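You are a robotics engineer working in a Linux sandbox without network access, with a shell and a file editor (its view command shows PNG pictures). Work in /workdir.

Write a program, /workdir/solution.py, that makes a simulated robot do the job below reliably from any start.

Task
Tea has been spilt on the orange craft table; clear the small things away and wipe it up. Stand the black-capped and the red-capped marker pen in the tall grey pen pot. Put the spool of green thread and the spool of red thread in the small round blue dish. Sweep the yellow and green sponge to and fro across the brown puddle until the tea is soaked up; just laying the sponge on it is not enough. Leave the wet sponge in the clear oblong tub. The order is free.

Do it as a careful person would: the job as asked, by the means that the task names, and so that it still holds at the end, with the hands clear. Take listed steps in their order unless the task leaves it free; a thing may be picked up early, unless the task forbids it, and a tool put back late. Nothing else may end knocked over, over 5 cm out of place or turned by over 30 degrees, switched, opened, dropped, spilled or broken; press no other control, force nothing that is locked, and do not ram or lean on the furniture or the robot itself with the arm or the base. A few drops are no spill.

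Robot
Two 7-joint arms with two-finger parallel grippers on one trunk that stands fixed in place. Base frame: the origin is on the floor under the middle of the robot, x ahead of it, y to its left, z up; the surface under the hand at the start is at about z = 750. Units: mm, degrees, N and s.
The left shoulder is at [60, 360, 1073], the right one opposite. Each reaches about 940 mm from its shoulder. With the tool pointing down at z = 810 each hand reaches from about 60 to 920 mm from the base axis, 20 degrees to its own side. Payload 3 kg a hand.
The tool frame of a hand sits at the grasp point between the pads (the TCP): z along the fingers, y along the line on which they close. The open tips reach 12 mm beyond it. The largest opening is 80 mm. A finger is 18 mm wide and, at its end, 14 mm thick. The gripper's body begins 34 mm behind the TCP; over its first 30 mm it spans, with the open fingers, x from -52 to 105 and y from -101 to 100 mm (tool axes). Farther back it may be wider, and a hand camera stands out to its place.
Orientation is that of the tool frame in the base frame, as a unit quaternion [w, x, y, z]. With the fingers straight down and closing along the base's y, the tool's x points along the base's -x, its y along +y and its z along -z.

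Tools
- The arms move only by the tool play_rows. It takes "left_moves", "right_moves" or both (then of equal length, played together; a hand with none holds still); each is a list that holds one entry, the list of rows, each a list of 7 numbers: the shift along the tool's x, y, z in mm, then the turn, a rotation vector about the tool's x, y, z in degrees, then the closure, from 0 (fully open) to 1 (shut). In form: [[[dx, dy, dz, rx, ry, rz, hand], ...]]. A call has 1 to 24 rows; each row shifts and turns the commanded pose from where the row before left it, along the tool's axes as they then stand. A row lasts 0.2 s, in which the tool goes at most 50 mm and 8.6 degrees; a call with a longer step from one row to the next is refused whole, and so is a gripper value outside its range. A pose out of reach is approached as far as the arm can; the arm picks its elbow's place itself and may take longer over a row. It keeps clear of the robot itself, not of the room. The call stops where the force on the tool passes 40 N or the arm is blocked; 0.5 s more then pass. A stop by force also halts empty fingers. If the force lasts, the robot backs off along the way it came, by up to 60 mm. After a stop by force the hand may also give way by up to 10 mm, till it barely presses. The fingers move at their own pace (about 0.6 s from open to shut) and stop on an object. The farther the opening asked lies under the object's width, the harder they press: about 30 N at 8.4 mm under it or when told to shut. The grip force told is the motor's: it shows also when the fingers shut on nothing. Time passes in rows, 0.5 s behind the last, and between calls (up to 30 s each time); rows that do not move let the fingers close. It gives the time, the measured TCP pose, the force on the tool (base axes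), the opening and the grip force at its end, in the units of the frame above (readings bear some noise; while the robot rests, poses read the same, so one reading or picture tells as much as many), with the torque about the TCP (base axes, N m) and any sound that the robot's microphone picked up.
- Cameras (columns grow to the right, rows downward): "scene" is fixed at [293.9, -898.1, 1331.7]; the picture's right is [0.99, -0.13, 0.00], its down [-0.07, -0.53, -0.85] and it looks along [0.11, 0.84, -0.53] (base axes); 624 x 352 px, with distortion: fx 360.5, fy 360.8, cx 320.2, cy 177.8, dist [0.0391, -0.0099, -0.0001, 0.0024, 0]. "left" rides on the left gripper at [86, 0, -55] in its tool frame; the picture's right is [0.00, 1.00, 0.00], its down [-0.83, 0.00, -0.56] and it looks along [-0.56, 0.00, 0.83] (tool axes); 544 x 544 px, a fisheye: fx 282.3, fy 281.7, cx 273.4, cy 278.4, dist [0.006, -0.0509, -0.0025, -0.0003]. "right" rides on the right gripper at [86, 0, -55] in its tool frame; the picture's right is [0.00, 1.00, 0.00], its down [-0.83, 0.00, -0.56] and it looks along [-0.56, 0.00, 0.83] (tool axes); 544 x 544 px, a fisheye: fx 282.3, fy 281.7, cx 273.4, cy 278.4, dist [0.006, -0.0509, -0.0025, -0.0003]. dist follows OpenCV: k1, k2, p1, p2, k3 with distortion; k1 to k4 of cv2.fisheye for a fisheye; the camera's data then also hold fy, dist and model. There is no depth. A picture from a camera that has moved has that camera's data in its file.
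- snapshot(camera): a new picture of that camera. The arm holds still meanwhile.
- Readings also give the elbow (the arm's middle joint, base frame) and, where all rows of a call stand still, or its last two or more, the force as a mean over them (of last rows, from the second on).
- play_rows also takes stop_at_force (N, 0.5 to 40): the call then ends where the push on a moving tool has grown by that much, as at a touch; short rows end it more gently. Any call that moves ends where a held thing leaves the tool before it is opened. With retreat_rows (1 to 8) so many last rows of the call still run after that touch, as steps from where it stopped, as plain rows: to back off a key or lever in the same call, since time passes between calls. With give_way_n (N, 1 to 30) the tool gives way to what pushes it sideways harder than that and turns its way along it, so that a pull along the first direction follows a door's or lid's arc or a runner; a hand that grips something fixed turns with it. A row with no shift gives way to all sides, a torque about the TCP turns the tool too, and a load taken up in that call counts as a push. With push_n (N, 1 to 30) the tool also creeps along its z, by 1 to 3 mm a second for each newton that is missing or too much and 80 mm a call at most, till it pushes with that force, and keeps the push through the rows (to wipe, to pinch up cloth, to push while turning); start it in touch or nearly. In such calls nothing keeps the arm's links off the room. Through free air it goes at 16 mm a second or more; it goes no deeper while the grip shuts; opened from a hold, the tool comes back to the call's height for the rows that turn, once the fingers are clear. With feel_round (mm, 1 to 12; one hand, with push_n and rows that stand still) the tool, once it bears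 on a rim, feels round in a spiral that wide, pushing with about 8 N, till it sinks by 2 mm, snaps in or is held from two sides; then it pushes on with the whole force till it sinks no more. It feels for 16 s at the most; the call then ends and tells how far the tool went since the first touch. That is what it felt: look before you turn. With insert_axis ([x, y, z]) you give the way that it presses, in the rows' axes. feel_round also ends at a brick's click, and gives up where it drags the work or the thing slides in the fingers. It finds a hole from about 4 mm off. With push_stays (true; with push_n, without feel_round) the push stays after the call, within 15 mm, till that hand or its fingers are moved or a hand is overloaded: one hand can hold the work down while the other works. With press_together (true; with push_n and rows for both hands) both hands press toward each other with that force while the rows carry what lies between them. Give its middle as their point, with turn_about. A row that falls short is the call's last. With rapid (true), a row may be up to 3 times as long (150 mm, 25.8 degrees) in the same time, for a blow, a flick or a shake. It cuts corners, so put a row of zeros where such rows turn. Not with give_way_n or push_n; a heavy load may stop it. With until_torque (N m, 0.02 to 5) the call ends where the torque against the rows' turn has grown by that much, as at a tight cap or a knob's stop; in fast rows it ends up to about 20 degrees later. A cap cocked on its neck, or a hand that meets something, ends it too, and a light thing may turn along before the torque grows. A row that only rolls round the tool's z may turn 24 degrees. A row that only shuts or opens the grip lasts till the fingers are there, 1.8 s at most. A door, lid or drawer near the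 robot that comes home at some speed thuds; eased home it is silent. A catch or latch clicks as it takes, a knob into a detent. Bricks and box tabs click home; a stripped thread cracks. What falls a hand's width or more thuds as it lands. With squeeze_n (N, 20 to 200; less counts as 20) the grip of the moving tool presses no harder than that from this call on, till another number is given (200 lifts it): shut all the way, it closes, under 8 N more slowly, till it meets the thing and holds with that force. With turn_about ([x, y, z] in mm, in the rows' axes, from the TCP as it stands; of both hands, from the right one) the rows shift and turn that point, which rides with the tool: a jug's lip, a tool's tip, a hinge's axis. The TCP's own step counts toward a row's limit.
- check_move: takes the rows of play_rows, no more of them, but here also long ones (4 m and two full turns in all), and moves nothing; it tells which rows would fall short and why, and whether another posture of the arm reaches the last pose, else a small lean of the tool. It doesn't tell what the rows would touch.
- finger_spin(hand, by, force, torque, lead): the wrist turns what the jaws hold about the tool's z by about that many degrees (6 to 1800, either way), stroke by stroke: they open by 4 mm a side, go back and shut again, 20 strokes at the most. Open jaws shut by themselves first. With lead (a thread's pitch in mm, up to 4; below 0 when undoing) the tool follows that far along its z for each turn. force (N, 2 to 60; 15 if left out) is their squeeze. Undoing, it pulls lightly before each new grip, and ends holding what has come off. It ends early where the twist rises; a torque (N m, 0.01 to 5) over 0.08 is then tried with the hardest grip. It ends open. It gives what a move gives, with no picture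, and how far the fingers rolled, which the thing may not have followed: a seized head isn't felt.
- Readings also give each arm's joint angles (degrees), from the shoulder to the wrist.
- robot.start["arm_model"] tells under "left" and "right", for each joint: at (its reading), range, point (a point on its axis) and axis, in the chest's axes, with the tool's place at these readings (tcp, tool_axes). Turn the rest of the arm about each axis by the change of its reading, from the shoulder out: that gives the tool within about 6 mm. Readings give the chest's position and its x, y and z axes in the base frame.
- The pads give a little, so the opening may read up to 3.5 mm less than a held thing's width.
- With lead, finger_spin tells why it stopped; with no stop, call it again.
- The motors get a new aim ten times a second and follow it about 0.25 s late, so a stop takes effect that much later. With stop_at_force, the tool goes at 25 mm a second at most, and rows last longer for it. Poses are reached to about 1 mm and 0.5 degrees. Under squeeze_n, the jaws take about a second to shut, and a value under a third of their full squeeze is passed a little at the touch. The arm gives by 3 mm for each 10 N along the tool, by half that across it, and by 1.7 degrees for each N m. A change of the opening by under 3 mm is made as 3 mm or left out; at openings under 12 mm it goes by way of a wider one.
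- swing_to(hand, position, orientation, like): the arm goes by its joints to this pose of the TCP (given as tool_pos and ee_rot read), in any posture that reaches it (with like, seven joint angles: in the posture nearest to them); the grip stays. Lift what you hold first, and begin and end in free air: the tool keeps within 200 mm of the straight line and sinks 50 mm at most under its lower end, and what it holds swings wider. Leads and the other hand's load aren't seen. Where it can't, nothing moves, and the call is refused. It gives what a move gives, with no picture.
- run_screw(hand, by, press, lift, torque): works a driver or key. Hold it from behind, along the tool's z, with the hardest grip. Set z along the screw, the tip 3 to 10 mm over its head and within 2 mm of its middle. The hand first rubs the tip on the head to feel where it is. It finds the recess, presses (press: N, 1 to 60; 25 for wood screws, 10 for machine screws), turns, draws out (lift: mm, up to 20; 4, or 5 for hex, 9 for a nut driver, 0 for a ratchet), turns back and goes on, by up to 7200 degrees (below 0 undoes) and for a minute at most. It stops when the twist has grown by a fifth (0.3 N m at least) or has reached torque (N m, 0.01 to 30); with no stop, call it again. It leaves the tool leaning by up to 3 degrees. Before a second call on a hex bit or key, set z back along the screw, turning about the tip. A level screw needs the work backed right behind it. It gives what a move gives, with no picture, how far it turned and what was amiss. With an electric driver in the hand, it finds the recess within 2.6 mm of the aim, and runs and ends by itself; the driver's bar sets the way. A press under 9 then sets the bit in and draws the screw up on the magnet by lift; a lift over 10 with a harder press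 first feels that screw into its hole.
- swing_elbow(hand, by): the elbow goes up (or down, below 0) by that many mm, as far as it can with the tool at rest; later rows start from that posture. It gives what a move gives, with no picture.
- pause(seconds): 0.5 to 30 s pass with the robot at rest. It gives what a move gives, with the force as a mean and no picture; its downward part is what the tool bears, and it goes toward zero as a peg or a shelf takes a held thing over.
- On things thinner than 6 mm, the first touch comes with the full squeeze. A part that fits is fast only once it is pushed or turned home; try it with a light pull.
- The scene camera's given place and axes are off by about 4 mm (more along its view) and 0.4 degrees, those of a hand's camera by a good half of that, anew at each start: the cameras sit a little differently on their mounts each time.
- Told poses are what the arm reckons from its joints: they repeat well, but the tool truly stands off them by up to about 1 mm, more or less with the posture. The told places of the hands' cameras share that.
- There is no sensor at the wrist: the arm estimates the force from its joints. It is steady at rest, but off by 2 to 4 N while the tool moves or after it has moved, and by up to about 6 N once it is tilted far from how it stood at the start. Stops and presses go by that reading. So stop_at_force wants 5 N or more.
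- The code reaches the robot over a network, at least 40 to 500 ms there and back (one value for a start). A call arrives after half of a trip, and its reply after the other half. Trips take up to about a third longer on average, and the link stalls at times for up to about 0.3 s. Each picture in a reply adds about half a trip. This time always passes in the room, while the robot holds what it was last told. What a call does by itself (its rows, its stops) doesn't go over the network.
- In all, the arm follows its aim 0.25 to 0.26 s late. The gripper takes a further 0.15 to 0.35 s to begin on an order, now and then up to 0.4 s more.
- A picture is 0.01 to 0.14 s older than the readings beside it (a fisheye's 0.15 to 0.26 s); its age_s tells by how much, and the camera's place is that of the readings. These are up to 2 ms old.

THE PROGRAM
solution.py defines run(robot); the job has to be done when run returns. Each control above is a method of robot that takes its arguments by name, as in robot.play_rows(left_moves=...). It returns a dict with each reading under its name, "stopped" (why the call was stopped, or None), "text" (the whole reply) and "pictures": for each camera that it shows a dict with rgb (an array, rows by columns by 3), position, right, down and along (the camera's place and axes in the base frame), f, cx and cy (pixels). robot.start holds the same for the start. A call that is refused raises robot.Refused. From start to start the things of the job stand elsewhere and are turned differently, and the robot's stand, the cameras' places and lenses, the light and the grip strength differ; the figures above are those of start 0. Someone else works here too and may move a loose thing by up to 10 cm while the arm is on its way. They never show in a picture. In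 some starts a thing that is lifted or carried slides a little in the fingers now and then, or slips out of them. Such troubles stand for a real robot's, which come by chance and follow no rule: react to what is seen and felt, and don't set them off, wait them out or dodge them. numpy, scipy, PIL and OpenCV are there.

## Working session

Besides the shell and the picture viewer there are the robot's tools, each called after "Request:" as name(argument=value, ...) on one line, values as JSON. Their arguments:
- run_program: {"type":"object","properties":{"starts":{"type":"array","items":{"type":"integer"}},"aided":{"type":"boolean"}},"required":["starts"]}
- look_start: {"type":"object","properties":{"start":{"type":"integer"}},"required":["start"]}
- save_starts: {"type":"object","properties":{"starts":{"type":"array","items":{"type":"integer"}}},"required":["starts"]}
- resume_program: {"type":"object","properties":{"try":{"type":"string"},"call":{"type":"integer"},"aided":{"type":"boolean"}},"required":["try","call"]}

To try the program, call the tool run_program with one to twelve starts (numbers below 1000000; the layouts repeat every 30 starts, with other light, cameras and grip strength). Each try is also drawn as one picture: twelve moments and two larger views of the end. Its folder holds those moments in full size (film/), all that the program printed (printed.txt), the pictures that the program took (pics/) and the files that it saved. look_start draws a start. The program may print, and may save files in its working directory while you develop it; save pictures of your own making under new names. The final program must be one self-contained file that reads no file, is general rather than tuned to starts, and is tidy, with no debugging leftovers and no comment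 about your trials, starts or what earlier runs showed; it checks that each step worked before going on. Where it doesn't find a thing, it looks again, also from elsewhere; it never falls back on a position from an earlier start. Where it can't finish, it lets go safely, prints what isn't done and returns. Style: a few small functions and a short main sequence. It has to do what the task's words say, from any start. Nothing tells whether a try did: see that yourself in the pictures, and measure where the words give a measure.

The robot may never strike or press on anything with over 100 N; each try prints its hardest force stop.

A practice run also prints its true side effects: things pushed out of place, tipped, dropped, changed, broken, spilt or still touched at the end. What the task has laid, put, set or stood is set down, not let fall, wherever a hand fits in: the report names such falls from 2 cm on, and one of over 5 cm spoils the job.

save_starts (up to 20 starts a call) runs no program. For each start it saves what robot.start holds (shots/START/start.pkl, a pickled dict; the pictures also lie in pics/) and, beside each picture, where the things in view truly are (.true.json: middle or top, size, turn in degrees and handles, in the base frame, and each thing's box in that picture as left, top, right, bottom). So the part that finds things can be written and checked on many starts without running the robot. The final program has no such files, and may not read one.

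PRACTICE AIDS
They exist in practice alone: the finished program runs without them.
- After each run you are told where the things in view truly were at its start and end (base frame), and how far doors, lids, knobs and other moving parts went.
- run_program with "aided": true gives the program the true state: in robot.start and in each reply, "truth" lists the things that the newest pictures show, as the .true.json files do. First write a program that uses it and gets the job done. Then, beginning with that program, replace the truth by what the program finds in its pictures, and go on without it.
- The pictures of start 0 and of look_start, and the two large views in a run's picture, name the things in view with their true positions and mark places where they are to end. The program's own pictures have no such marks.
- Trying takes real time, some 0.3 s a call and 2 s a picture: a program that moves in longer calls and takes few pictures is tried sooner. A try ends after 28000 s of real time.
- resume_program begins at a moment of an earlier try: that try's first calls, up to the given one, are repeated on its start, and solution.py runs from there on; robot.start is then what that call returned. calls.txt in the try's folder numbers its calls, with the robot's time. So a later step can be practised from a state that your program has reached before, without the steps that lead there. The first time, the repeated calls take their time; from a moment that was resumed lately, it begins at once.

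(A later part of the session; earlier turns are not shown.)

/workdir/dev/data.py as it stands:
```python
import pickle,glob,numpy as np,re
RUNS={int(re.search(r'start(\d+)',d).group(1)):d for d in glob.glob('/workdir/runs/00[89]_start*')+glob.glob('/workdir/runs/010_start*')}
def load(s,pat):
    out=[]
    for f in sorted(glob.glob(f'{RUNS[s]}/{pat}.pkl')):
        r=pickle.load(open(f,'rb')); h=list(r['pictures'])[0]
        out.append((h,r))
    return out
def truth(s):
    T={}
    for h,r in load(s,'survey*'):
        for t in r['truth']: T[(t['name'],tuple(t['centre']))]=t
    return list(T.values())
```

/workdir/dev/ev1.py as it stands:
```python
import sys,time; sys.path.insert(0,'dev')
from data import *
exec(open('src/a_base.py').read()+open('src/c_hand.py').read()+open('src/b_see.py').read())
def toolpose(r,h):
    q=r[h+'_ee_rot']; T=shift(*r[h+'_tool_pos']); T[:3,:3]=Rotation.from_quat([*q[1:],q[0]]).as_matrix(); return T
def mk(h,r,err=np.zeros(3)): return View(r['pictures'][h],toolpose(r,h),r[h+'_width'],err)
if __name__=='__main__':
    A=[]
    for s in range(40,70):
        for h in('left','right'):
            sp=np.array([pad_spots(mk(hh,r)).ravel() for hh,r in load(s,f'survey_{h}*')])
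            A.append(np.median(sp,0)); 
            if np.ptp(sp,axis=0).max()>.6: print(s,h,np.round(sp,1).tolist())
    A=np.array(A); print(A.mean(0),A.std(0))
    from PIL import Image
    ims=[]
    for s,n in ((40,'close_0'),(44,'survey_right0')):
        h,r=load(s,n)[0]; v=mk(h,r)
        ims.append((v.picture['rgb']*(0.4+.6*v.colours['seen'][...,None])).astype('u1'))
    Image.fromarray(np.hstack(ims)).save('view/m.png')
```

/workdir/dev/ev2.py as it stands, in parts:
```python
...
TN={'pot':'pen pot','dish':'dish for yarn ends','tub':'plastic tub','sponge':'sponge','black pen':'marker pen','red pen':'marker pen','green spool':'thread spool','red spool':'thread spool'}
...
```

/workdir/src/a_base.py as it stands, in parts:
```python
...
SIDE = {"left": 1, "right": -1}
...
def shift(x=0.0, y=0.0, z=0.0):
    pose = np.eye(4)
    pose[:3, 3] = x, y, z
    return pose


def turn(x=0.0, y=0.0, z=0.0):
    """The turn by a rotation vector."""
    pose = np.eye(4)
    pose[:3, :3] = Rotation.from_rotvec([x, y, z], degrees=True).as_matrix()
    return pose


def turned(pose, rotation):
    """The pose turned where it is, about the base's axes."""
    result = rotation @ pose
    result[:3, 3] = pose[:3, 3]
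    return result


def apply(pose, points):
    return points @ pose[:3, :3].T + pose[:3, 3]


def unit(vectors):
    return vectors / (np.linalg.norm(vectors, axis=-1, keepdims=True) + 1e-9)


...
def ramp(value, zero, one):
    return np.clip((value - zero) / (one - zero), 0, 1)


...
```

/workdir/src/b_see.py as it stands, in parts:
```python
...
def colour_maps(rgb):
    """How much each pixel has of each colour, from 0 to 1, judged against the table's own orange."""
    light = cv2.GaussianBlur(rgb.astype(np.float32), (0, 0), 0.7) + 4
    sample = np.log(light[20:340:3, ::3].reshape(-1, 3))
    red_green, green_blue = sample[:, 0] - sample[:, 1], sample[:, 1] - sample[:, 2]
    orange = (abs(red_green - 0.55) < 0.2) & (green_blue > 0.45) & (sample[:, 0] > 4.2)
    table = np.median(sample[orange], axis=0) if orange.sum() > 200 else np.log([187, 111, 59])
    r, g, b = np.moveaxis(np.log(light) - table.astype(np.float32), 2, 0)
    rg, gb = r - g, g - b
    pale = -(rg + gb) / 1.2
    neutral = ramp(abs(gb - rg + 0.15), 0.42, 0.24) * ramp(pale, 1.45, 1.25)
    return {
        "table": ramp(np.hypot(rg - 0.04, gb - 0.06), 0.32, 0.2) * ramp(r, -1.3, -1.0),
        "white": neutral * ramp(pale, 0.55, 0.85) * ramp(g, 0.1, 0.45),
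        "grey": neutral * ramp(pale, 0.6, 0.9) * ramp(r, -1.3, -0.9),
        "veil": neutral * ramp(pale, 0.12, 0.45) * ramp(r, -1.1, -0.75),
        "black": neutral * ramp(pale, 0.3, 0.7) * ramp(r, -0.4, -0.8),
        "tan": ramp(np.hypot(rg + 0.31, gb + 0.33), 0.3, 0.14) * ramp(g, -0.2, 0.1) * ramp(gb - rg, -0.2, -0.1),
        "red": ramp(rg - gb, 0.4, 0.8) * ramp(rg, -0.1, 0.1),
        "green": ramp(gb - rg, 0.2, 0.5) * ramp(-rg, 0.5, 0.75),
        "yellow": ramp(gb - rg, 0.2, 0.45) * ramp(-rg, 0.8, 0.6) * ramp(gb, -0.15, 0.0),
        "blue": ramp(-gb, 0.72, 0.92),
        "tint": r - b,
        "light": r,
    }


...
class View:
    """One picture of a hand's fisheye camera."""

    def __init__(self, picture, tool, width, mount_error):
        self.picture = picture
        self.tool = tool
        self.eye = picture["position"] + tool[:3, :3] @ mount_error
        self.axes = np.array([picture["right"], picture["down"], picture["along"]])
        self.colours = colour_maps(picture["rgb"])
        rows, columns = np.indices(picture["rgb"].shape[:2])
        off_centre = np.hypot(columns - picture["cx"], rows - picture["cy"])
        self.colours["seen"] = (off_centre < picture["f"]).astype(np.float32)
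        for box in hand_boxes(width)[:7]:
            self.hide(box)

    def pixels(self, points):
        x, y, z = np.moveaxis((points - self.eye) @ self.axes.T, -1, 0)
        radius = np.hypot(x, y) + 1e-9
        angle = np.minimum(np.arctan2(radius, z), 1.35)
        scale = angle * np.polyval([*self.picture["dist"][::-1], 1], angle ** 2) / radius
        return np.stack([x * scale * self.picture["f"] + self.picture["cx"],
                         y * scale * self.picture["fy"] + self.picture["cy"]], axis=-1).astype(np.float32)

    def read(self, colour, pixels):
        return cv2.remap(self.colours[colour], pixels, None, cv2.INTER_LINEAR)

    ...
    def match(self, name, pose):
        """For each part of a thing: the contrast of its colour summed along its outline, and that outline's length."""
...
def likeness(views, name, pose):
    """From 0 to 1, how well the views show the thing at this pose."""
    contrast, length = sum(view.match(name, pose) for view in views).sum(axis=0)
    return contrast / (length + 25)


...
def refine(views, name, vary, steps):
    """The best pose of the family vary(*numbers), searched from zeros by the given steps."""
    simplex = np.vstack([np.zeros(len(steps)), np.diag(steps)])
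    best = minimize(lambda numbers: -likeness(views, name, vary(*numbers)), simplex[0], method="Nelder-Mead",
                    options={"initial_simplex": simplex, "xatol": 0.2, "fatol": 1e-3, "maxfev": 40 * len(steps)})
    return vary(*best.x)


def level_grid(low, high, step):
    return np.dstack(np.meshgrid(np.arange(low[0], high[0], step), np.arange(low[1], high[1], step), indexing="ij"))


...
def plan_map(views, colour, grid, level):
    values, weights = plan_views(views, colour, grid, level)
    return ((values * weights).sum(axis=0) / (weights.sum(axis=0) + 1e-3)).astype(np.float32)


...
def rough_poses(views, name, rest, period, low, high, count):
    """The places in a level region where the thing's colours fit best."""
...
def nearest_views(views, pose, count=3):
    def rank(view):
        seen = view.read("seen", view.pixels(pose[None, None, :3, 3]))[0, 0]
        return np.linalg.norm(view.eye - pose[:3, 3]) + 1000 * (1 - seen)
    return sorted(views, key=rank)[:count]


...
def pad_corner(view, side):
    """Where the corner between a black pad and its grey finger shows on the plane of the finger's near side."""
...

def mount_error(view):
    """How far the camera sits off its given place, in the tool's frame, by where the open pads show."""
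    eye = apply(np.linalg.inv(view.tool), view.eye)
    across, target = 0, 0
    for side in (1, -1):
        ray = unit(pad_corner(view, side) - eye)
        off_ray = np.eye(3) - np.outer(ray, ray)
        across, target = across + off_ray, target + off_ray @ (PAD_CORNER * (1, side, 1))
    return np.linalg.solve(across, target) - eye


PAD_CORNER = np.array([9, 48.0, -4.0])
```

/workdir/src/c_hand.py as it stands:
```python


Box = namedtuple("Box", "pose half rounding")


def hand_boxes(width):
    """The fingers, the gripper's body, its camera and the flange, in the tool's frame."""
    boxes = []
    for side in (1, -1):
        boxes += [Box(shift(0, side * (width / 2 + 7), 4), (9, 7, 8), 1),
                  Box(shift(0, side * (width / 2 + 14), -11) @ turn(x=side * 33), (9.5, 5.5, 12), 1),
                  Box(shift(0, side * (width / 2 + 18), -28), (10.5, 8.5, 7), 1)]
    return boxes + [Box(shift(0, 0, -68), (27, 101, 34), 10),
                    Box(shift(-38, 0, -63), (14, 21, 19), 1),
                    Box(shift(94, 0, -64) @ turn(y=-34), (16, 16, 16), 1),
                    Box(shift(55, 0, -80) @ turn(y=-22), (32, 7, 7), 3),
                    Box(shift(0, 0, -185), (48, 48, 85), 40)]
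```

```bash
cd /workdir && cat > dev/t11.py <<'E'
import sys; sys.path.insert(0,'dev')
from ev1 import *
for s in range(0,40,4):
    r=pickle.load(open(f'shots/{s}/start.pkl','rb'))
    for h in('left','right'):
        T=toolpose(r,h); p=r['pictures'][h]
        print(s,h,np.round(apply(np.linalg.inv(T),p['position']),1),np.round(T[:3,:3].T@p['along'],3),np.round(T[:3,:3].T@p['right'],3),p['f'],p['cx'],p['cy'],p['dist'],r[h+'_width'])
E
python3 dev/t11.py
```

```text
0 left [ 86.5   0.4 -53.9] [-0.562  0.001  0.827] [ 0.001  1.    -0.   ] 282.3 273.4 278.4 [ 0.006  -0.0509 -0.0025 -0.0003] 79.9
0 right [ 85.8  -0.1 -54.9] [-0.562  0.001  0.828] [ 0.002  1.    -0.   ] 282.3 273.4 278.4 [ 0.006  -0.0509 -0.0025 -0.0003] 79.9
4 left [ 85.9  -1.2 -53.9] [-0.562  0.001  0.827] [ 0.001  1.    -0.   ] 282.3 273.4 278.4 [ 0.006  -0.0509 -0.0025 -0.0003] 80.0
4 right [ 85.4  -0.5 -54.7] [-0.562  0.001  0.827] [0.002 1.    0.   ] 282.3 273.4 278.4 [ 0.006  -0.0509 -0.0025 -0.0003] 80.0
8 left [ 85.9   1.2 -54.3] [-0.563  0.     0.826] [0.001 1.    0.   ] 282.3 273.4 278.4 [ 0.006  -0.0509 -0.0025 -0.0003] 80.0
8 right [ 86.4   0.5 -54.7] [-0.564 -0.     0.826] [0.001 1.    0.001] 282.3 273.4 278.4 [ 0.006  -0.0509 -0.0025 -0.0003] 80.0
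12 left [ 85.4  -1.  -54.4] [-0.562 -0.001  0.827] [-0.001  1.     0.001] 282.3 273.4 278.4 [ 0.006  -0.0509 -0.0025 -0.0003] 79.9
12 right [ 85.1  -0.4 -54.5] [-0.562 -0.001  0.827] [-0.001  1.     0.   ] 282.3 273.4 278.4 [ 0.006  -0.0509 -0.0025 -0.0003] 79.9
16 left [ 85.8  -0.8 -54.3] [-0.562  0.001  0.827] [ 0.001  1.    -0.001] 282.3 273.4 278.4 [ 0.006  -0.0509 -0.0025 -0.0003] 80.0
16 right [ 85.6  -0.5 -54.4] [-0.562  0.     0.828] [ 0.     1.    -0.001] 282.3 273.4 278.4 [ 0.006  -0.0509 -0.0025 -0.0003] 80.0
20 left [ 84.8  -1.  -54.3] [-0.562 -0.     0.828] [-0.001  1.    -0.001] 282.3 273.4 278.4 [ 0.006  -0.0509 -0.0025 -0.0003] 80.0
20 right [ 84.9  -0.4 -54.8] [-0.562 -0.     0.827] [-0.001  1.    -0.   ] 282.3 273.4 278.4 [ 0.006  -0.0509 -0.0025 -0.0003] 80.0
24 left [ 84.4  -1.  -53.9] [-0.563  0.     0.826] [-0.     1.    -0.001] 282.3 273.4 278.4 [ 0.006  -0.0509 -0.0025 -0.0003] 80.0
24 right [ 85.   -0.4 -54.7] [-0.563  0.001  0.826] [ 0.     1.    -0.002] 282.3 273.4 278.4 [ 0.006  -0.0509 -0.0025 -0.0003] 80.0
28 left [ 84.5   0.1 -54.2] [-0.562  0.002  0.827] [ 0.     1.    -0.001] 282.3 273.4 278.4 [ 0.006  -0.0509 -0.0025 -0.0003] 80.1
28 right [ 85.    0.4 -54.7] [-0.563  0.001  0.826] [ 0.     1.    -0.001] 282.3 273.4 278.4 [ 0.006  -0.0509 -0.0025 -0.0003] 80.1
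32 left [ 84.6   0.6 -54.3] [-0.564 -0.001  0.826] [-0.002  1.     0.   ] 282.3 273.4 278.4 [ 0.006  -0.0509 -0.0025 -0.0003] 80.1
32 right [ 85.2   0.6 -55. ] [-0.565 -0.001  0.825] [-0.002  1.    -0.   ] 282.3 273.4 278.4 [ 0.006  -0.0509 -0.0025 -0.0003] 80.1
36 left [ 84.5   0.2 -54.2] [-0.561  0.     0.828] [-0.     1.    -0.001] 282.3 273.4 278.4 [ 0.006  -0.0509 -0.0025 -0.0003] 80.1
36 right [ 85.2   0.3 -54.9] [-0.562  0.     0.827] [-0.001  1.    -0.001] 282.3 273.4 278.4 [ 0.006  -0.0509 -0.0025 -0.0003] 80.1
```

```bash
cd /workdir && cat > dev/t12.py <<'E'
import sys; sys.path.insert(0,'dev')
from ev1 import *
a=np.radians(34.25)
M=np.eye(4); M[:3,:3]=np.array([[0,1,0],[-np.cos(a),0,-np.sin(a)],[-np.sin(a),0,np.cos(a)]]).T; M[:3,3]=85.5,0,-54.5
A=[];D=[]
for s in range(40,70,3):
    for h in('left','right'):
        L=[]
        for hh,r in load(s,f'survey_{h}*')+load(s,'close*'):
            if hh!=h: continue
            p=r['pictures'][h]; C=np.eye(4); C[:3,:3]=Rotation.from_matrix(np.array([p['right'],p['down'],p['along']]).T).as_matrix(); C[:3,3]=p['position']
            T=C@np.linalg.inv(M)
            D.append(np.r_[(np.linalg.inv(T)@toolpose(r,h))[:3,3],Rotation.from_matrix((np.linalg.inv(T)@toolpose(r,h))[:3,:3]).as_rotvec(degrees=True)])
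            L.append(View(p,T,80,np.zeros(3)))
        sp=np.array([[pad_corner(v,1)[1:],pad_corner(v,-1)[1:]] for v in L]).reshape(-1,4)
        print(s,h,np.round(np.median(sp,0),1),np.round(np.ptp(sp,axis=0),1))
D=np.array(D); print(D.mean(0),D.std(0)); print(np.round(D[:30],1))
E
python3 dev/t12.py
```

```text
40 left [ 49.4  -1.8 -49.6  -1.8] [0. 0. 0. 0.]
40 right [ 50.   -6.  -45.6  -6.2] [0. 0. 0. 0.]
43 left [ 49.2   0.4 -48.8   0.6] [0.2 0.2 0.  0.2]
43 right [ 50.8  -3.6 -49.   -3.8] [0.2 0.2 0.  0.2]
46 left [ 47.4  -5.2 -49.8  -4.8] [0. 0. 0. 0.]
46 right [ 53.8  -2.2 -50.   -2.2] [0.  0.  0.2 0.2]
49 left [ 52.2  -7.2 -50.   -7. ] [0.  0.  0.2 0.2]
49 right [ 47.8  -4.6 -47.8  -4.8] [0.2 0.2 0.  0. ]
52 left [ 48.2  -4.2 -49.6  -4.2] [0.  0.2 0.  0.2]
52 right [ 44.3  -6.1 -45.8  -5.8] [0.2 0.4 0.  0.2]
55 left [ 49.6  -2.8 -47.6  -3. ] [0.2 0.2 0.  0. ]
55 right [ 46.2  -7.5 -52.   -7. ] [0.2 0.2 0.2 0.2]
58 left [ 48.6  -7.6 -49.8  -7.6] [0.2 0.2 0.  0.2]
58 right [ 54.   -7.4 -49.6  -7.7] [0.  0.  0.2 0.2]
61 left [ 48.5  -4.5 -45.8  -4.6] [0.2 0.2 0.  0. ]
61 right [ 51.4  -3.2 -50.8  -3.4] [0.2 0.2 0.  0. ]
64 left [ 49.2  -8.  -47.4  -8.2] [0.2 0.  0.  0. ]
64 right [ 50.2  -4.8 -49.4  -4.2] [0.2 0.2 0.  0.2]
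67 left [ 51.4  -3.6 -44.4  -3.8] [0.2 0.2 0.  0.2]
67 right [ 48.   -4.  -53.4  -3.4] [0.  0.  0.2 0.2]
[ 0.02263337 -0.2240644  -0.18275125 -0.00977081 -0.04339573  0.00901676] [0.72063973 0.6882593  0.4963989  0.08939884 0.07219626 0.0878005 ]
[[ 1.   0.8 -0.2 -0.  -0.1 -0. ]
 [ 1.   0.8 -0.5  0.1 -0.   0. ]
 [ 0.9  1.3 -0.3 -0.  -0.1 -0.1]
 [ 1.3  0.2 -2.3  0.1  0.1  0.1]
 [-0.2  0.5 -0.8  0.1 -0.1 -0.1]
 [ 1.3  0.1 -0.4 -0.1  0.1  0.1]
 [ 1.   0.4  0.2 -0.  -0.1 -0.1]
 [ 0.9  0.7 -0.7 -0.1 -0.  -0.1]
 [ 0.8  0.5  1.  -0.1 -0.2 -0.1]
 [ 0.9 -0.  -0.3  0.  -0.1 -0. ]
 [ 0.7 -0.2  0.4 -0.1  0.1  0.1]
 [-0.4  1.3  0.3  0.1 -0.1 -0.1]
 [ 0.4  0.4  0.1  0.  -0.1  0. ]
 [ 1.1 -0.4 -0.2 -0.1  0.   0. ]
 [-0.2 -1.3 -0.4 -0.  -0.   0. ]
 [-0.1 -1.  -0.2  0.   0.  -0. ]
 [ 0.1 -1.7 -0.3 -0.1 -0.1  0.1]
 [-0.2 -0.8 -0.7 -0.  -0.   0.1]
 [ 0.2 -1.4 -0.1  0.2 -0.   0.1]
 [-0.4 -1.1 -0.3 -0.1  0.   0.1]
 [-0.4 -0.3  0.  -0.  -0.1 -0. ]
 [-0.4 -0.8 -0.  -0.1  0.1  0. ]
 [-0.4 -0.5  0.3  0.   0.   0.1]
 [ 0.3 -1.1  0.5 -0.   0.   0.1]
 [-0.6 -0.7 -0.1  0.   0.1 -0.1]
 [ 0.3 -1.1  0.3  0.  -0.1  0.1]
 [-0.6 -0.3 -0.3  0.1 -0.1  0.2]
 [ 0.  -0.8  0.2  0.1  0.   0.1]
 [-0.6 -0.4 -1.1 -0.1  0.   0. ]
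 [-1.1 -0.7 -0.8 -0.   0.   0.1]]
```

```bash
cd /workdir && python3 - <<'E'
s=open('src/b_see.py').read()
s=s.replace('''    def __init__(self, picture, tool, width, mount_error):
        self.picture = picture
        self.tool = tool
        self.eye = picture["position"] + tool[:3, :3] @ mount_error
        self.axes = np.array([picture["right"], picture["down"], picture["along"]])
''','''    def __init__(self, picture, width, eye_in_tool):
        self.picture = picture
        self.axes = np.array([picture["right"], picture["down"], picture["along"]])
        camera = shift(*picture["position"])
        camera[:3, :3] = Rotation.from_matrix(self.axes.T).as_matrix()
        self.tool = camera @ np.linalg.inv(CAMERA_MOUNT)
        self.eye = apply(self.tool, eye_in_tool)
''')
s=s.replace('''def mount_error(view):
    """How far the camera sits off its given place, in the tool's frame, by where the open pads show."""
    eye = apply(np.linalg.inv(view.tool), view.eye)
''','''def true_eye(picture):
    """Where a hand's camera really sits in the tool's frame, judged by where the open pads show."""
    eye = CAMERA_MOUNT[:3, 3]
    view = View(picture, 80, eye)
''').replace("return np.linalg.solve(across, target) - eye","return np.linalg.solve(across, target)")
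s=s.replace("PAD_CORNER = np.array([9, 48.0, -4.0])","PAD_CORNER = np.array([9, 49.1, -4.3])\nCAMERA_MOUNT = shift(85.5, 0, -54.5) @ turn(y=-34.25) @ turn(z=90)")
open('src/b_see.py','w').write(s)
s=open('dev/ev1.py').read()
s=s[:s.index('def mk')]+'''EYE={}
def eyes(s):
    if s not in EYE: EYE[s]={h:true_eye(load(s,f'survey_{h}0')[0][1]['pictures'][h]) for h in SIDE}
    return EYE[s]
def mk(s,h,r): return View(r['pictures'][h],r[h+'_width'],eyes(s)[h])
'''
open('dev/ev1.py','w').write(s)
E
sed -i 's/mk(h,r)/mk(s,h,r)/' dev/ev2.py
(python3 dev/ev2.py 40 46 > /tmp/a.txt 2>&1 & python3 dev/ev2.py 46 52 > /tmp/b.txt 2>&1; wait); cat /tmp/a.txt /tmp/b.txt
```

```text
40 pot:(-2,-3,0) L0.43 dish:(-0,-1,0) L0.50 tub:(-1,-2,-0) L0.67 sponge:NONE black p:(-0,-1,-1) L0.57 red pen:(-3,-0,-1) L0.65 green s:(-1,-2,0) L0.55 red spo:(-1,-1,0) L0.61 16s
41 pot:(3,-6,0) L0.41 dish:(1,-2,0) L0.47 tub:(3,-1,-0) L0.59 sponge:NONE black p:(2,-5,-2) L0.48 red pen:(0,-5,-1) L0.60 green s:(3,-0,0) L0.36 red spo:(2,-1,0) L0.48 16s
42 pot:(-3,1,0) L0.41 dish:(-2,-0,0) L0.55 tub:NONE sponge:NONE black p:(-3,1,-1) L0.43 red pen:(-5,-1,-0) L0.56 green s:(-3,0,0) L0.38 red spo:(-3,-0,0) L0.60 16s
43 pot:(-0,0,0) L0.37 dish:(-2,-1,0) L0.51 tub:(-1,-0,-0) L0.66 sponge:NONE black p:(-2,1,-1) L0.44 red pen:(1,-0,0) L0.40 green s:(-2,-1,0) L0.51 red spo:(-0,-0,0) L0.49 15s
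44 pot:(-0,-4,0) L0.46 dish:(3,-1,0) L0.48 tub:NONE sponge:NONE black p:(3,-0,-0) L0.67 red pen:(3,1,-1) L0.58 green s:(3,-1,0) L0.50 red spo:(3,-1,0) L0.59 15s
45 pot:(1,-1,0) L0.39 dish:(-1,0,0) L0.50 tub:(1,-1,-0) L0.52 sponge:NONE black p:(-0,3,0) L0.56 red pen:(-5,1,0) L0.54 green s:(-0,0,0) L0.42 red spo:(-1,0,0) L0.56 15s
46 pot:(3,-3,0) L0.36 dish:(-5,3,0) L0.45 tub:(-2,2,-0) L0.45 sponge:NONE black p:(-2,2,-0) L0.59 red pen:(-1,-5,-1) L0.41 green s:(-2,1,0) L0.55 red spo:(-3,1,0) L0.37 16s
47 pot:(-0,-4,0) L0.45 dish:(-3,-1,0) L0.54 tub:(-1,-0,-0) L0.66 sponge:NONE black p:(-6,-1,-1) L0.44 red pen:(1,-1,-1) L0.54 green s:(-1,-1,0) L0.59 red spo:(-1,-1,0) L0.59 15s
48 pot:(2,-3,0) L0.41 dish:(-3,-4,0) L0.47 tub:(-0,-2,-0) L0.67 sponge:NONE black p:(-2,-3,-1) L0.47 red pen:(2,-1,-0) L0.65 green s:(-1,-2,0) L0.49 red spo:(-1,-2,0) L0.56 14s
49 pot:(-1,-4,0) L0.40 dish:(1,-2,0) L0.47 tub:(2,-2,0) L0.58 sponge:NONE black p:(-4,-1,-1) L0.49 red pen:(0,-3,-1) L0.56 green s:(1,-2,0) L0.50 red spo:(-1,-4,0) L0.41 15s
50 pot:(-3,-3,0) L0.43 dish:(-6,-2,0) L0.43 tub:(-3,-2,0) L0.59 sponge:NONE black p:(-2,1,-0) L0.63 red pen:(-5,-2,-1) L0.54 green s:(-3,-1,0) L0.50 red spo:(-4,-1,0) L0.51 15s
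51 pot:(-3,-2,0) L0.39 dish:(-2,-0,0) L0.41 tub:(1,-2,-0) L0.57 sponge:NONE black p:(-1,1,0) L0.58 red pen:(-2,-1,-0) L0.55 green s:(0,-1,0) L0.39 red spo:(0,-0,0) L0.46 14s
```

```bash
cd /workdir && cat > dev/t13.py <<'E'
import sys; sys.path.insert(0,'dev')
from ev2 import *
from PIL import Image
def crop(v,c,rad=70,n=140):
    g=level_grid(np.array(c[:2])-rad,np.array(c[:2])+rad,2*rad/n)[:n,:n]
    return v.pixels(np.dstack([g,np.full(g.shape[:2],c[2])]))
name=sys.argv[1]; cols=sys.argv[2].split(','); rows=[]
for s in map(int,sys.argv[3].split(',')):
    V=[mk(s,h,r) for h,r in load(s,'survey*')]; C=[mk(s,h,r) for h,r in load(s,'close*')]
    ims=[]
    for t in [t for t in truth(s) if t['name']==TN[name]][:1]:
        P=shift(*t['centre'])
        for v in nearest_views(V,P,2)+nearest_views(C,P,1):
            px=crop(v,t['centre'],float(sys.argv[4]) if len(sys.argv)>4 else 70)
            ims.append(cv2.remap(v.picture['rgb'],px,None,cv2.INTER_LINEAR))
            m=np.zeros_like(ims[-1])
            for k,c in enumerate(cols): m[...,k]=v.read(c,px)*255
            ims.append(m)
    rows.append(np.hstack(ims))
h=(len(rows)+1)//2
Image.fromarray(np.hstack([np.vstack(rows[:h]),np.vstack(rows[h:])])).save('view/m.png')
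E
python3 dev/t13.py sponge yellow,green,table 40,41,42,43,44,45,46,47,48,49,50,51
```

```text
(no output)
```

View /workdir/view/m.png

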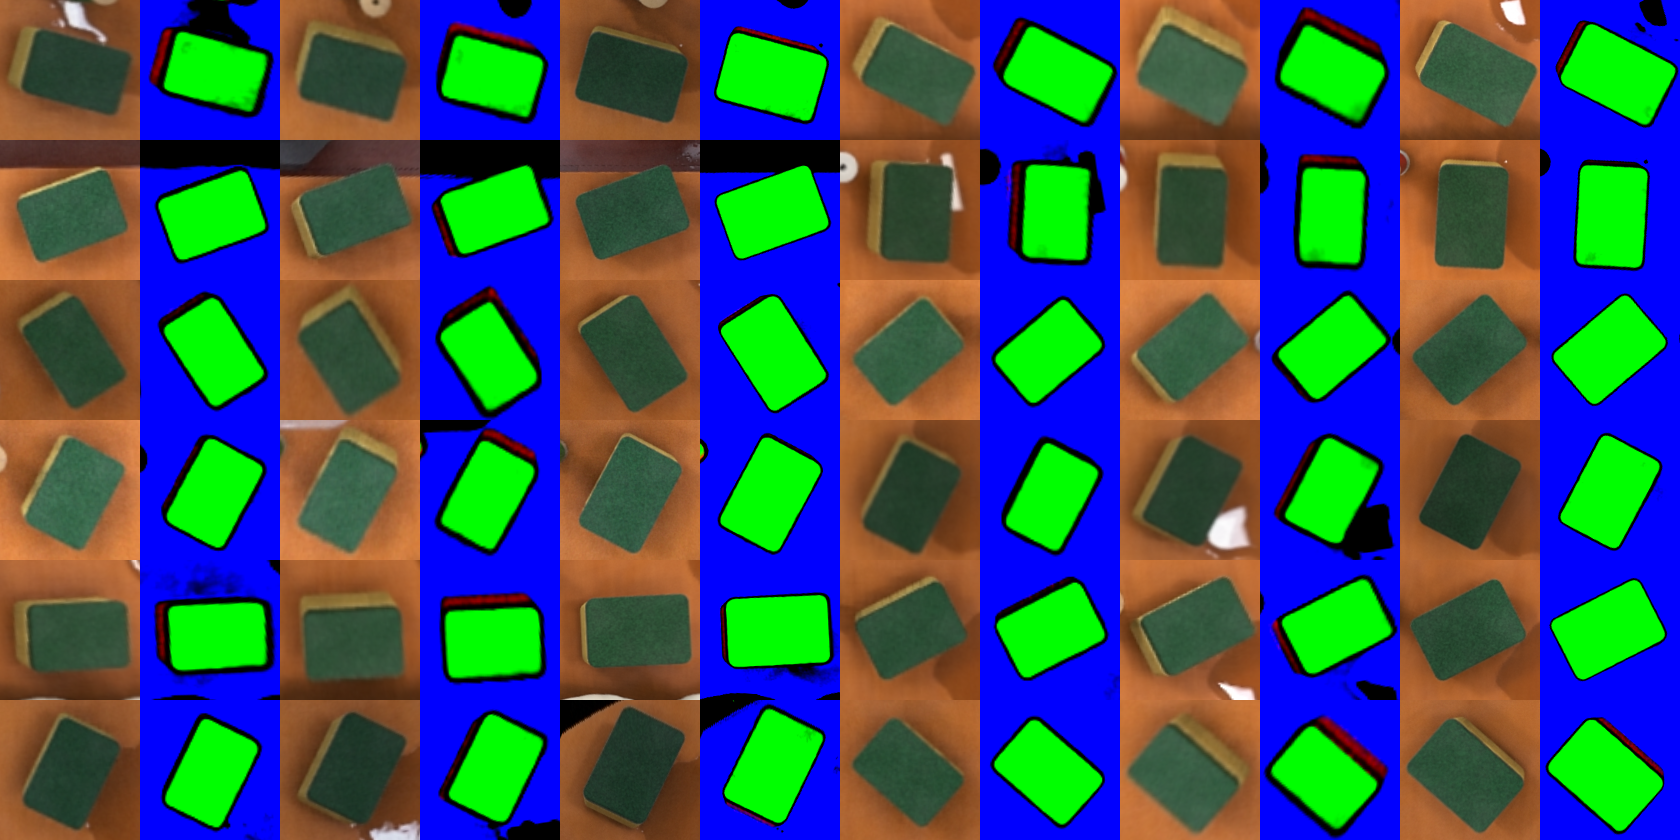

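```bash
cd /workdir && cat > dev/t14.py <<'E'
import sys; sys.path.insert(0,'dev')
from ev2 import *
def rel(rgb):
    light = cv2.GaussianBlur(rgb.astype(np.float32), (0, 0), 0.7) + 4
    sample = np.log(light[20:340:3, ::3].reshape(-1, 3))
    a,b = sample[:, 0] - sample[:, 1], sample[:, 1] - sample[:, 2]
    o = (abs(a - 0.55) < 0.2) & (b > 0.45) & (sample[:, 0] > 4.2)
    L=np.log(light)-np.median(sample[o],axis=0)
    return np.dstack([L[...,0]-L[...,1],L[...,1]-L[...,2],L[...,0],L[...,1]]).astype('f4')
if __name__=='__main__':
  for s in range(40,70,2):
    V=[mk(s,h,r) for h,r in load(s,'survey*')]
    t=[t for t in truth(s) if t['name']=='sponge'][0]
    C=np.array(t['corners']); c=np.array(t['centre'])
    best=[]
    for v in V:
        for i in range(4):
            m=(C[i]+C[(i+1)%4])/2; m[2]=762; n=unit((m-c)*[1,1,0]); m=m+n*1.5
            d=v.eye-m; px=v.pixels(m[None,None])
            if v.read('seen',px)[0,0]>.9: best.append((unit(d)@n/np.linalg.norm(d),v,px))
    _,v,px=max(best,key=lambda b:b[0])
    print(s,np.round(cv2.remap(rel(v.picture['rgb']),px,None,1)[0,0],2))
E
python3 dev/t14.py;  python3 dev/t13.py tub veil,white,table 40,41,42,43,44,45,46,47,48,49,50,51 110
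```

```text
40 [-0.33 -0.02 -0.3   0.03]
42 [-0.28  0.03 -0.31 -0.03]
44 [-0.18  0.09 -0.73 -0.56]
46 [-0.34 -0.04 -0.18  0.16]
48 [-0.36 -0.02 -0.13  0.23]
50 [-0.28  0.01 -0.29 -0.01]
52 [-0.23  0.1  -0.63 -0.4 ]
54 [-0.21  0.09 -0.51 -0.3 ]
56 [-0.29  0.01 -0.32 -0.03]
58 [-0.23  0.07 -0.66 -0.42]
60 [-0.27  0.04 -0.27  0.  ]
62 [-0.28  0.08 -0.7  -0.43]
64 [-0.27  0.03 -0.36 -0.09]
66 [-0.28  0.01 -0.46 -0.18]
68 [-0.29 -0.01 -0.4  -0.11]
```

View /workdir/view/m.png

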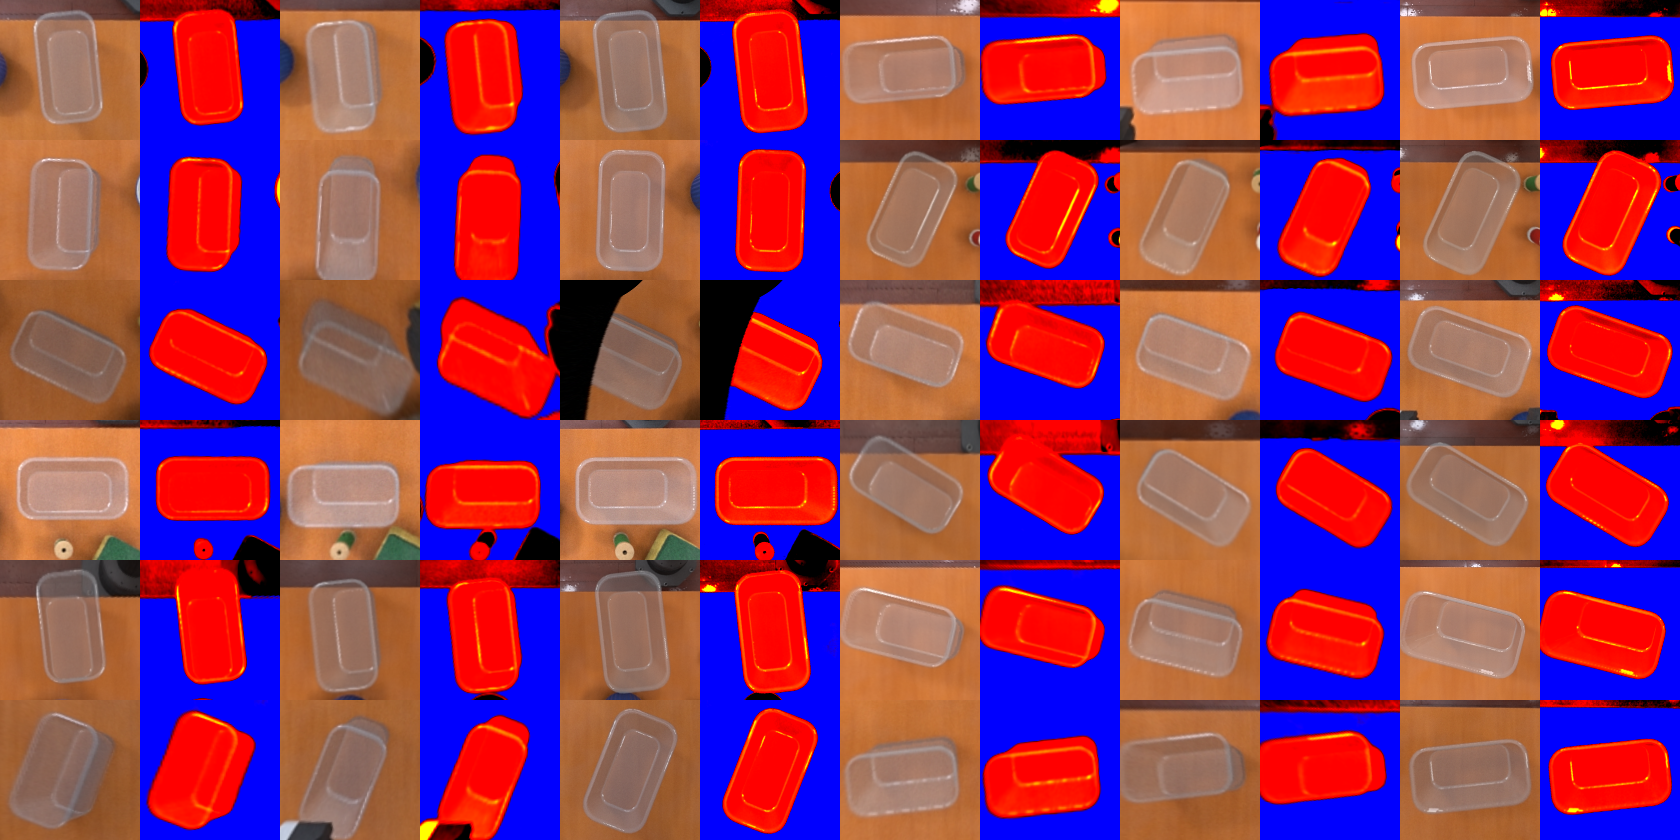

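```bash
cd /workdir && python3 - <<'E'
s=open('src/b_see.py').read()
s=s.replace('''"yellow": ramp(gb - rg, 0.2, 0.45) * ramp(-rg, 0.8, 0.6) * ramp(gb, -0.15, 0.0),''','''"yellow": ramp(np.hypot(rg + 0.32, gb), 0.24, 0.13),''')
open('src/b_see.py','w').write(s)
E
cat > dev/t15.py <<'E'
import sys; sys.path.insert(0,'dev')
from ev2 import *
name=sys.argv[1]
for s in map(int,sys.argv[2].split(',')):
    views=[mk(s,h,r) for h,r in load(s,'survey*')]; T=truth(s)
    print(s,[t['centre'] for t in T if t['name']==TN[name]])
    for rest, period in MODELS[name].rests:
        for guess in rough_poses(views, name, shift(z=750) @ rest, period, (200,-800),(1000,800), 3):
            near = nearest_views(views, guess)
            pose = refine(near, name, lambda x, y, yaw=0: shift(x, y) @ turned(guess, turn(z=yaw)),[3, 3, 4] if period else [3, 3])
            print('  ',np.round(guess[:3,3]),np.round(pose[:3,3]),round(likeness(near,name,pose),2),np.round(sum(v.match(name,pose) for v in near)).tolist())
E
python3 dev/t15.py tub 42,44; python3 dev/t15.py sponge 42,44,45; python3 dev/t13.py pot grey,veil,table 40,41,42,43,44,45,46,47,48,49,50,51 80
```

```text
42 [[805.0, -366.0, 780.0]]
   [ 713. -578.  780.] [ 707. -589.  780.] 0.05 [[91.0, 1653.0]]
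   [ 734. -560.  780.] [ 749. -557.  780.] 0.05 [[86.0, 1700.0]]
   [ 698. -557.  780.] [ 697. -556.  780.] 0.05 [[84.0, 1668.0]]
44 [[542.0, -315.0, 780.0]]
   [698. 679. 780.] [702. 690. 780.] 0.17 [[272.0, 1588.0]]
   [ 806. -722.  780.] [ 817. -711.  780.] 0.05 [[77.0, 1377.0]]
   [689. 655. 780.] [696. 663. 780.] 0.13 [[206.0, 1575.0]]
42 [[788.0, -205.0, 766.0]]
   [ 782. -206.  766.] [ 787. -205.  766.] 0.4 [[304.0, 992.0], [249.0, 380.0]]
   [ 791. -182.  766.] [ 785. -185.  766.] 0.14 [[195.0, 994.0], [-1.0, 384.0]]
   [ 755. -206.  766.] [ 765. -198.  766.] 0.2 [[197.0, 992.0], [76.0, 376.0]]
   [ 803. -209.  766.] [ 805. -208.  766.] 0.02 [[46.0, 162.0], [-17.0, 1066.0]]
   [ 806. -182.  766.] [ 806. -177.  766.] 0.01 [[-0.0, 164.0], [7.0, 1066.0]]
   [ 779. -200.  766.] [ 782. -196.  766.] 0.04 [[34.0, 160.0], [14.0, 1060.0]]
44 [[751.0, -74.0, 766.0]]
   [752. -77. 766.] [754. -72. 766.] 0.41 [[344.0, 905.0], [220.0, 452.0]]
   [749. -50. 766.] [753. -57. 766.] 0.21 [[177.0, 895.0], [111.0, 454.0]]
   [ 752. -104.  766.] [755. -95. 766.] 0.21 [[176.0, 925.0], [125.0, 456.0]]
   [770. -62. 766.] [771. -57. 766.] 0.12 [[144.0, 248.0], [-2.0, 940.0]]
   [770. -92. 766.] [772. -93. 766.] 0.13 [[162.0, 236.0], [-1.0, 959.0]]
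   [752. -44. 766.] [751. -41. 766.] 0.01 [[2.0, 164.0], [5.0, 967.0]]
45 [[618.0, -136.0, 766.0]]
   [ 617. -137.  766.] [ 615. -136.  766.] 0.4 [[350.0, 984.0], [189.0, 342.0]]
   [ 599. -119.  766.] [ 614. -117.  766.] 0.22 [[197.0, 982.0], [112.0, 394.0]]
   [ 641. -146.  766.] [ 636. -127.  766.] 0.2 [[226.0, 984.0], [60.0, 426.0]]
   [ 614. -122.  766.] [ 613. -121.  766.] 0.02 [[0.0, 12.0], [19.0, 1024.0]]
   [ 635. -143.  766.] [ 634. -139.  766.] 0.06 [[1.0, 94.0], [62.0, 1026.0]]
   [ 590. -131.  766.] [ 597. -140.  766.] 0.12 [[0.0, 12.0], [124.0, 1022.0]]
```

View /workdir/view/m.png

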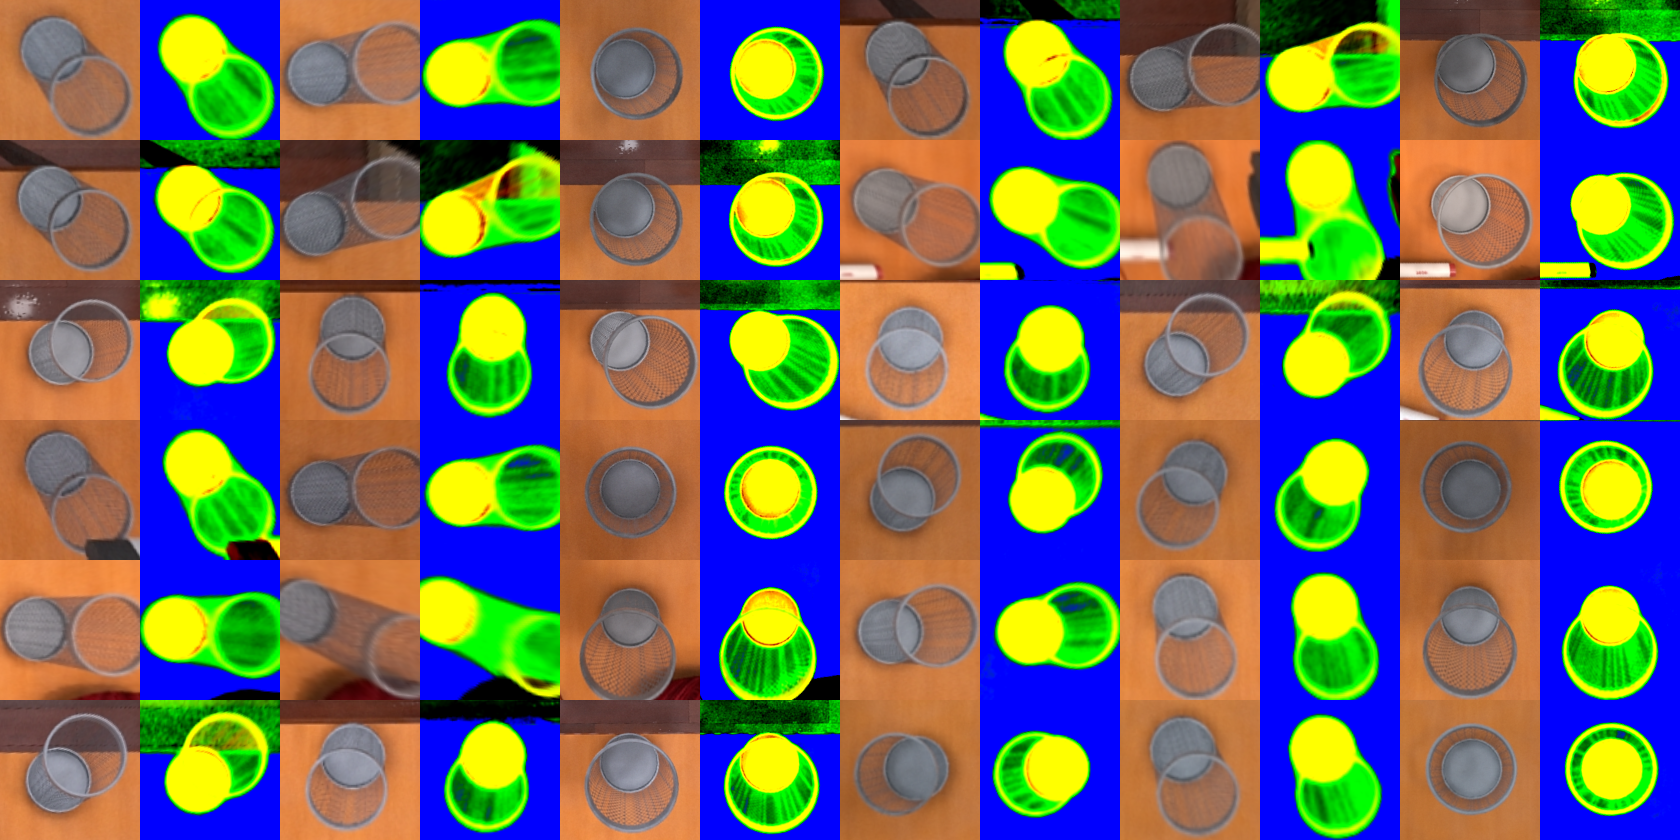

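```bash
cd /workdir && cat > dev/t16.py <<'E'
import sys; sys.path.insert(0,'dev')
from ev2 import *
from PIL import Image
ims=[]
for s in (42,44):
    views=[mk(s,h,r) for h,r in load(s,'survey*')]
    g=level_grid((200,-850),(1100,850),2)
    m=np.dstack([plan_map(views,c,g,780) for c in('veil','white','table')])
    ims.append((m*255).astype('u1')[::-1,::-1])
Image.fromarray(np.vstack(ims)).save('view/m.png')
E
python3 dev/t16.py
```

```text
(no output)
```

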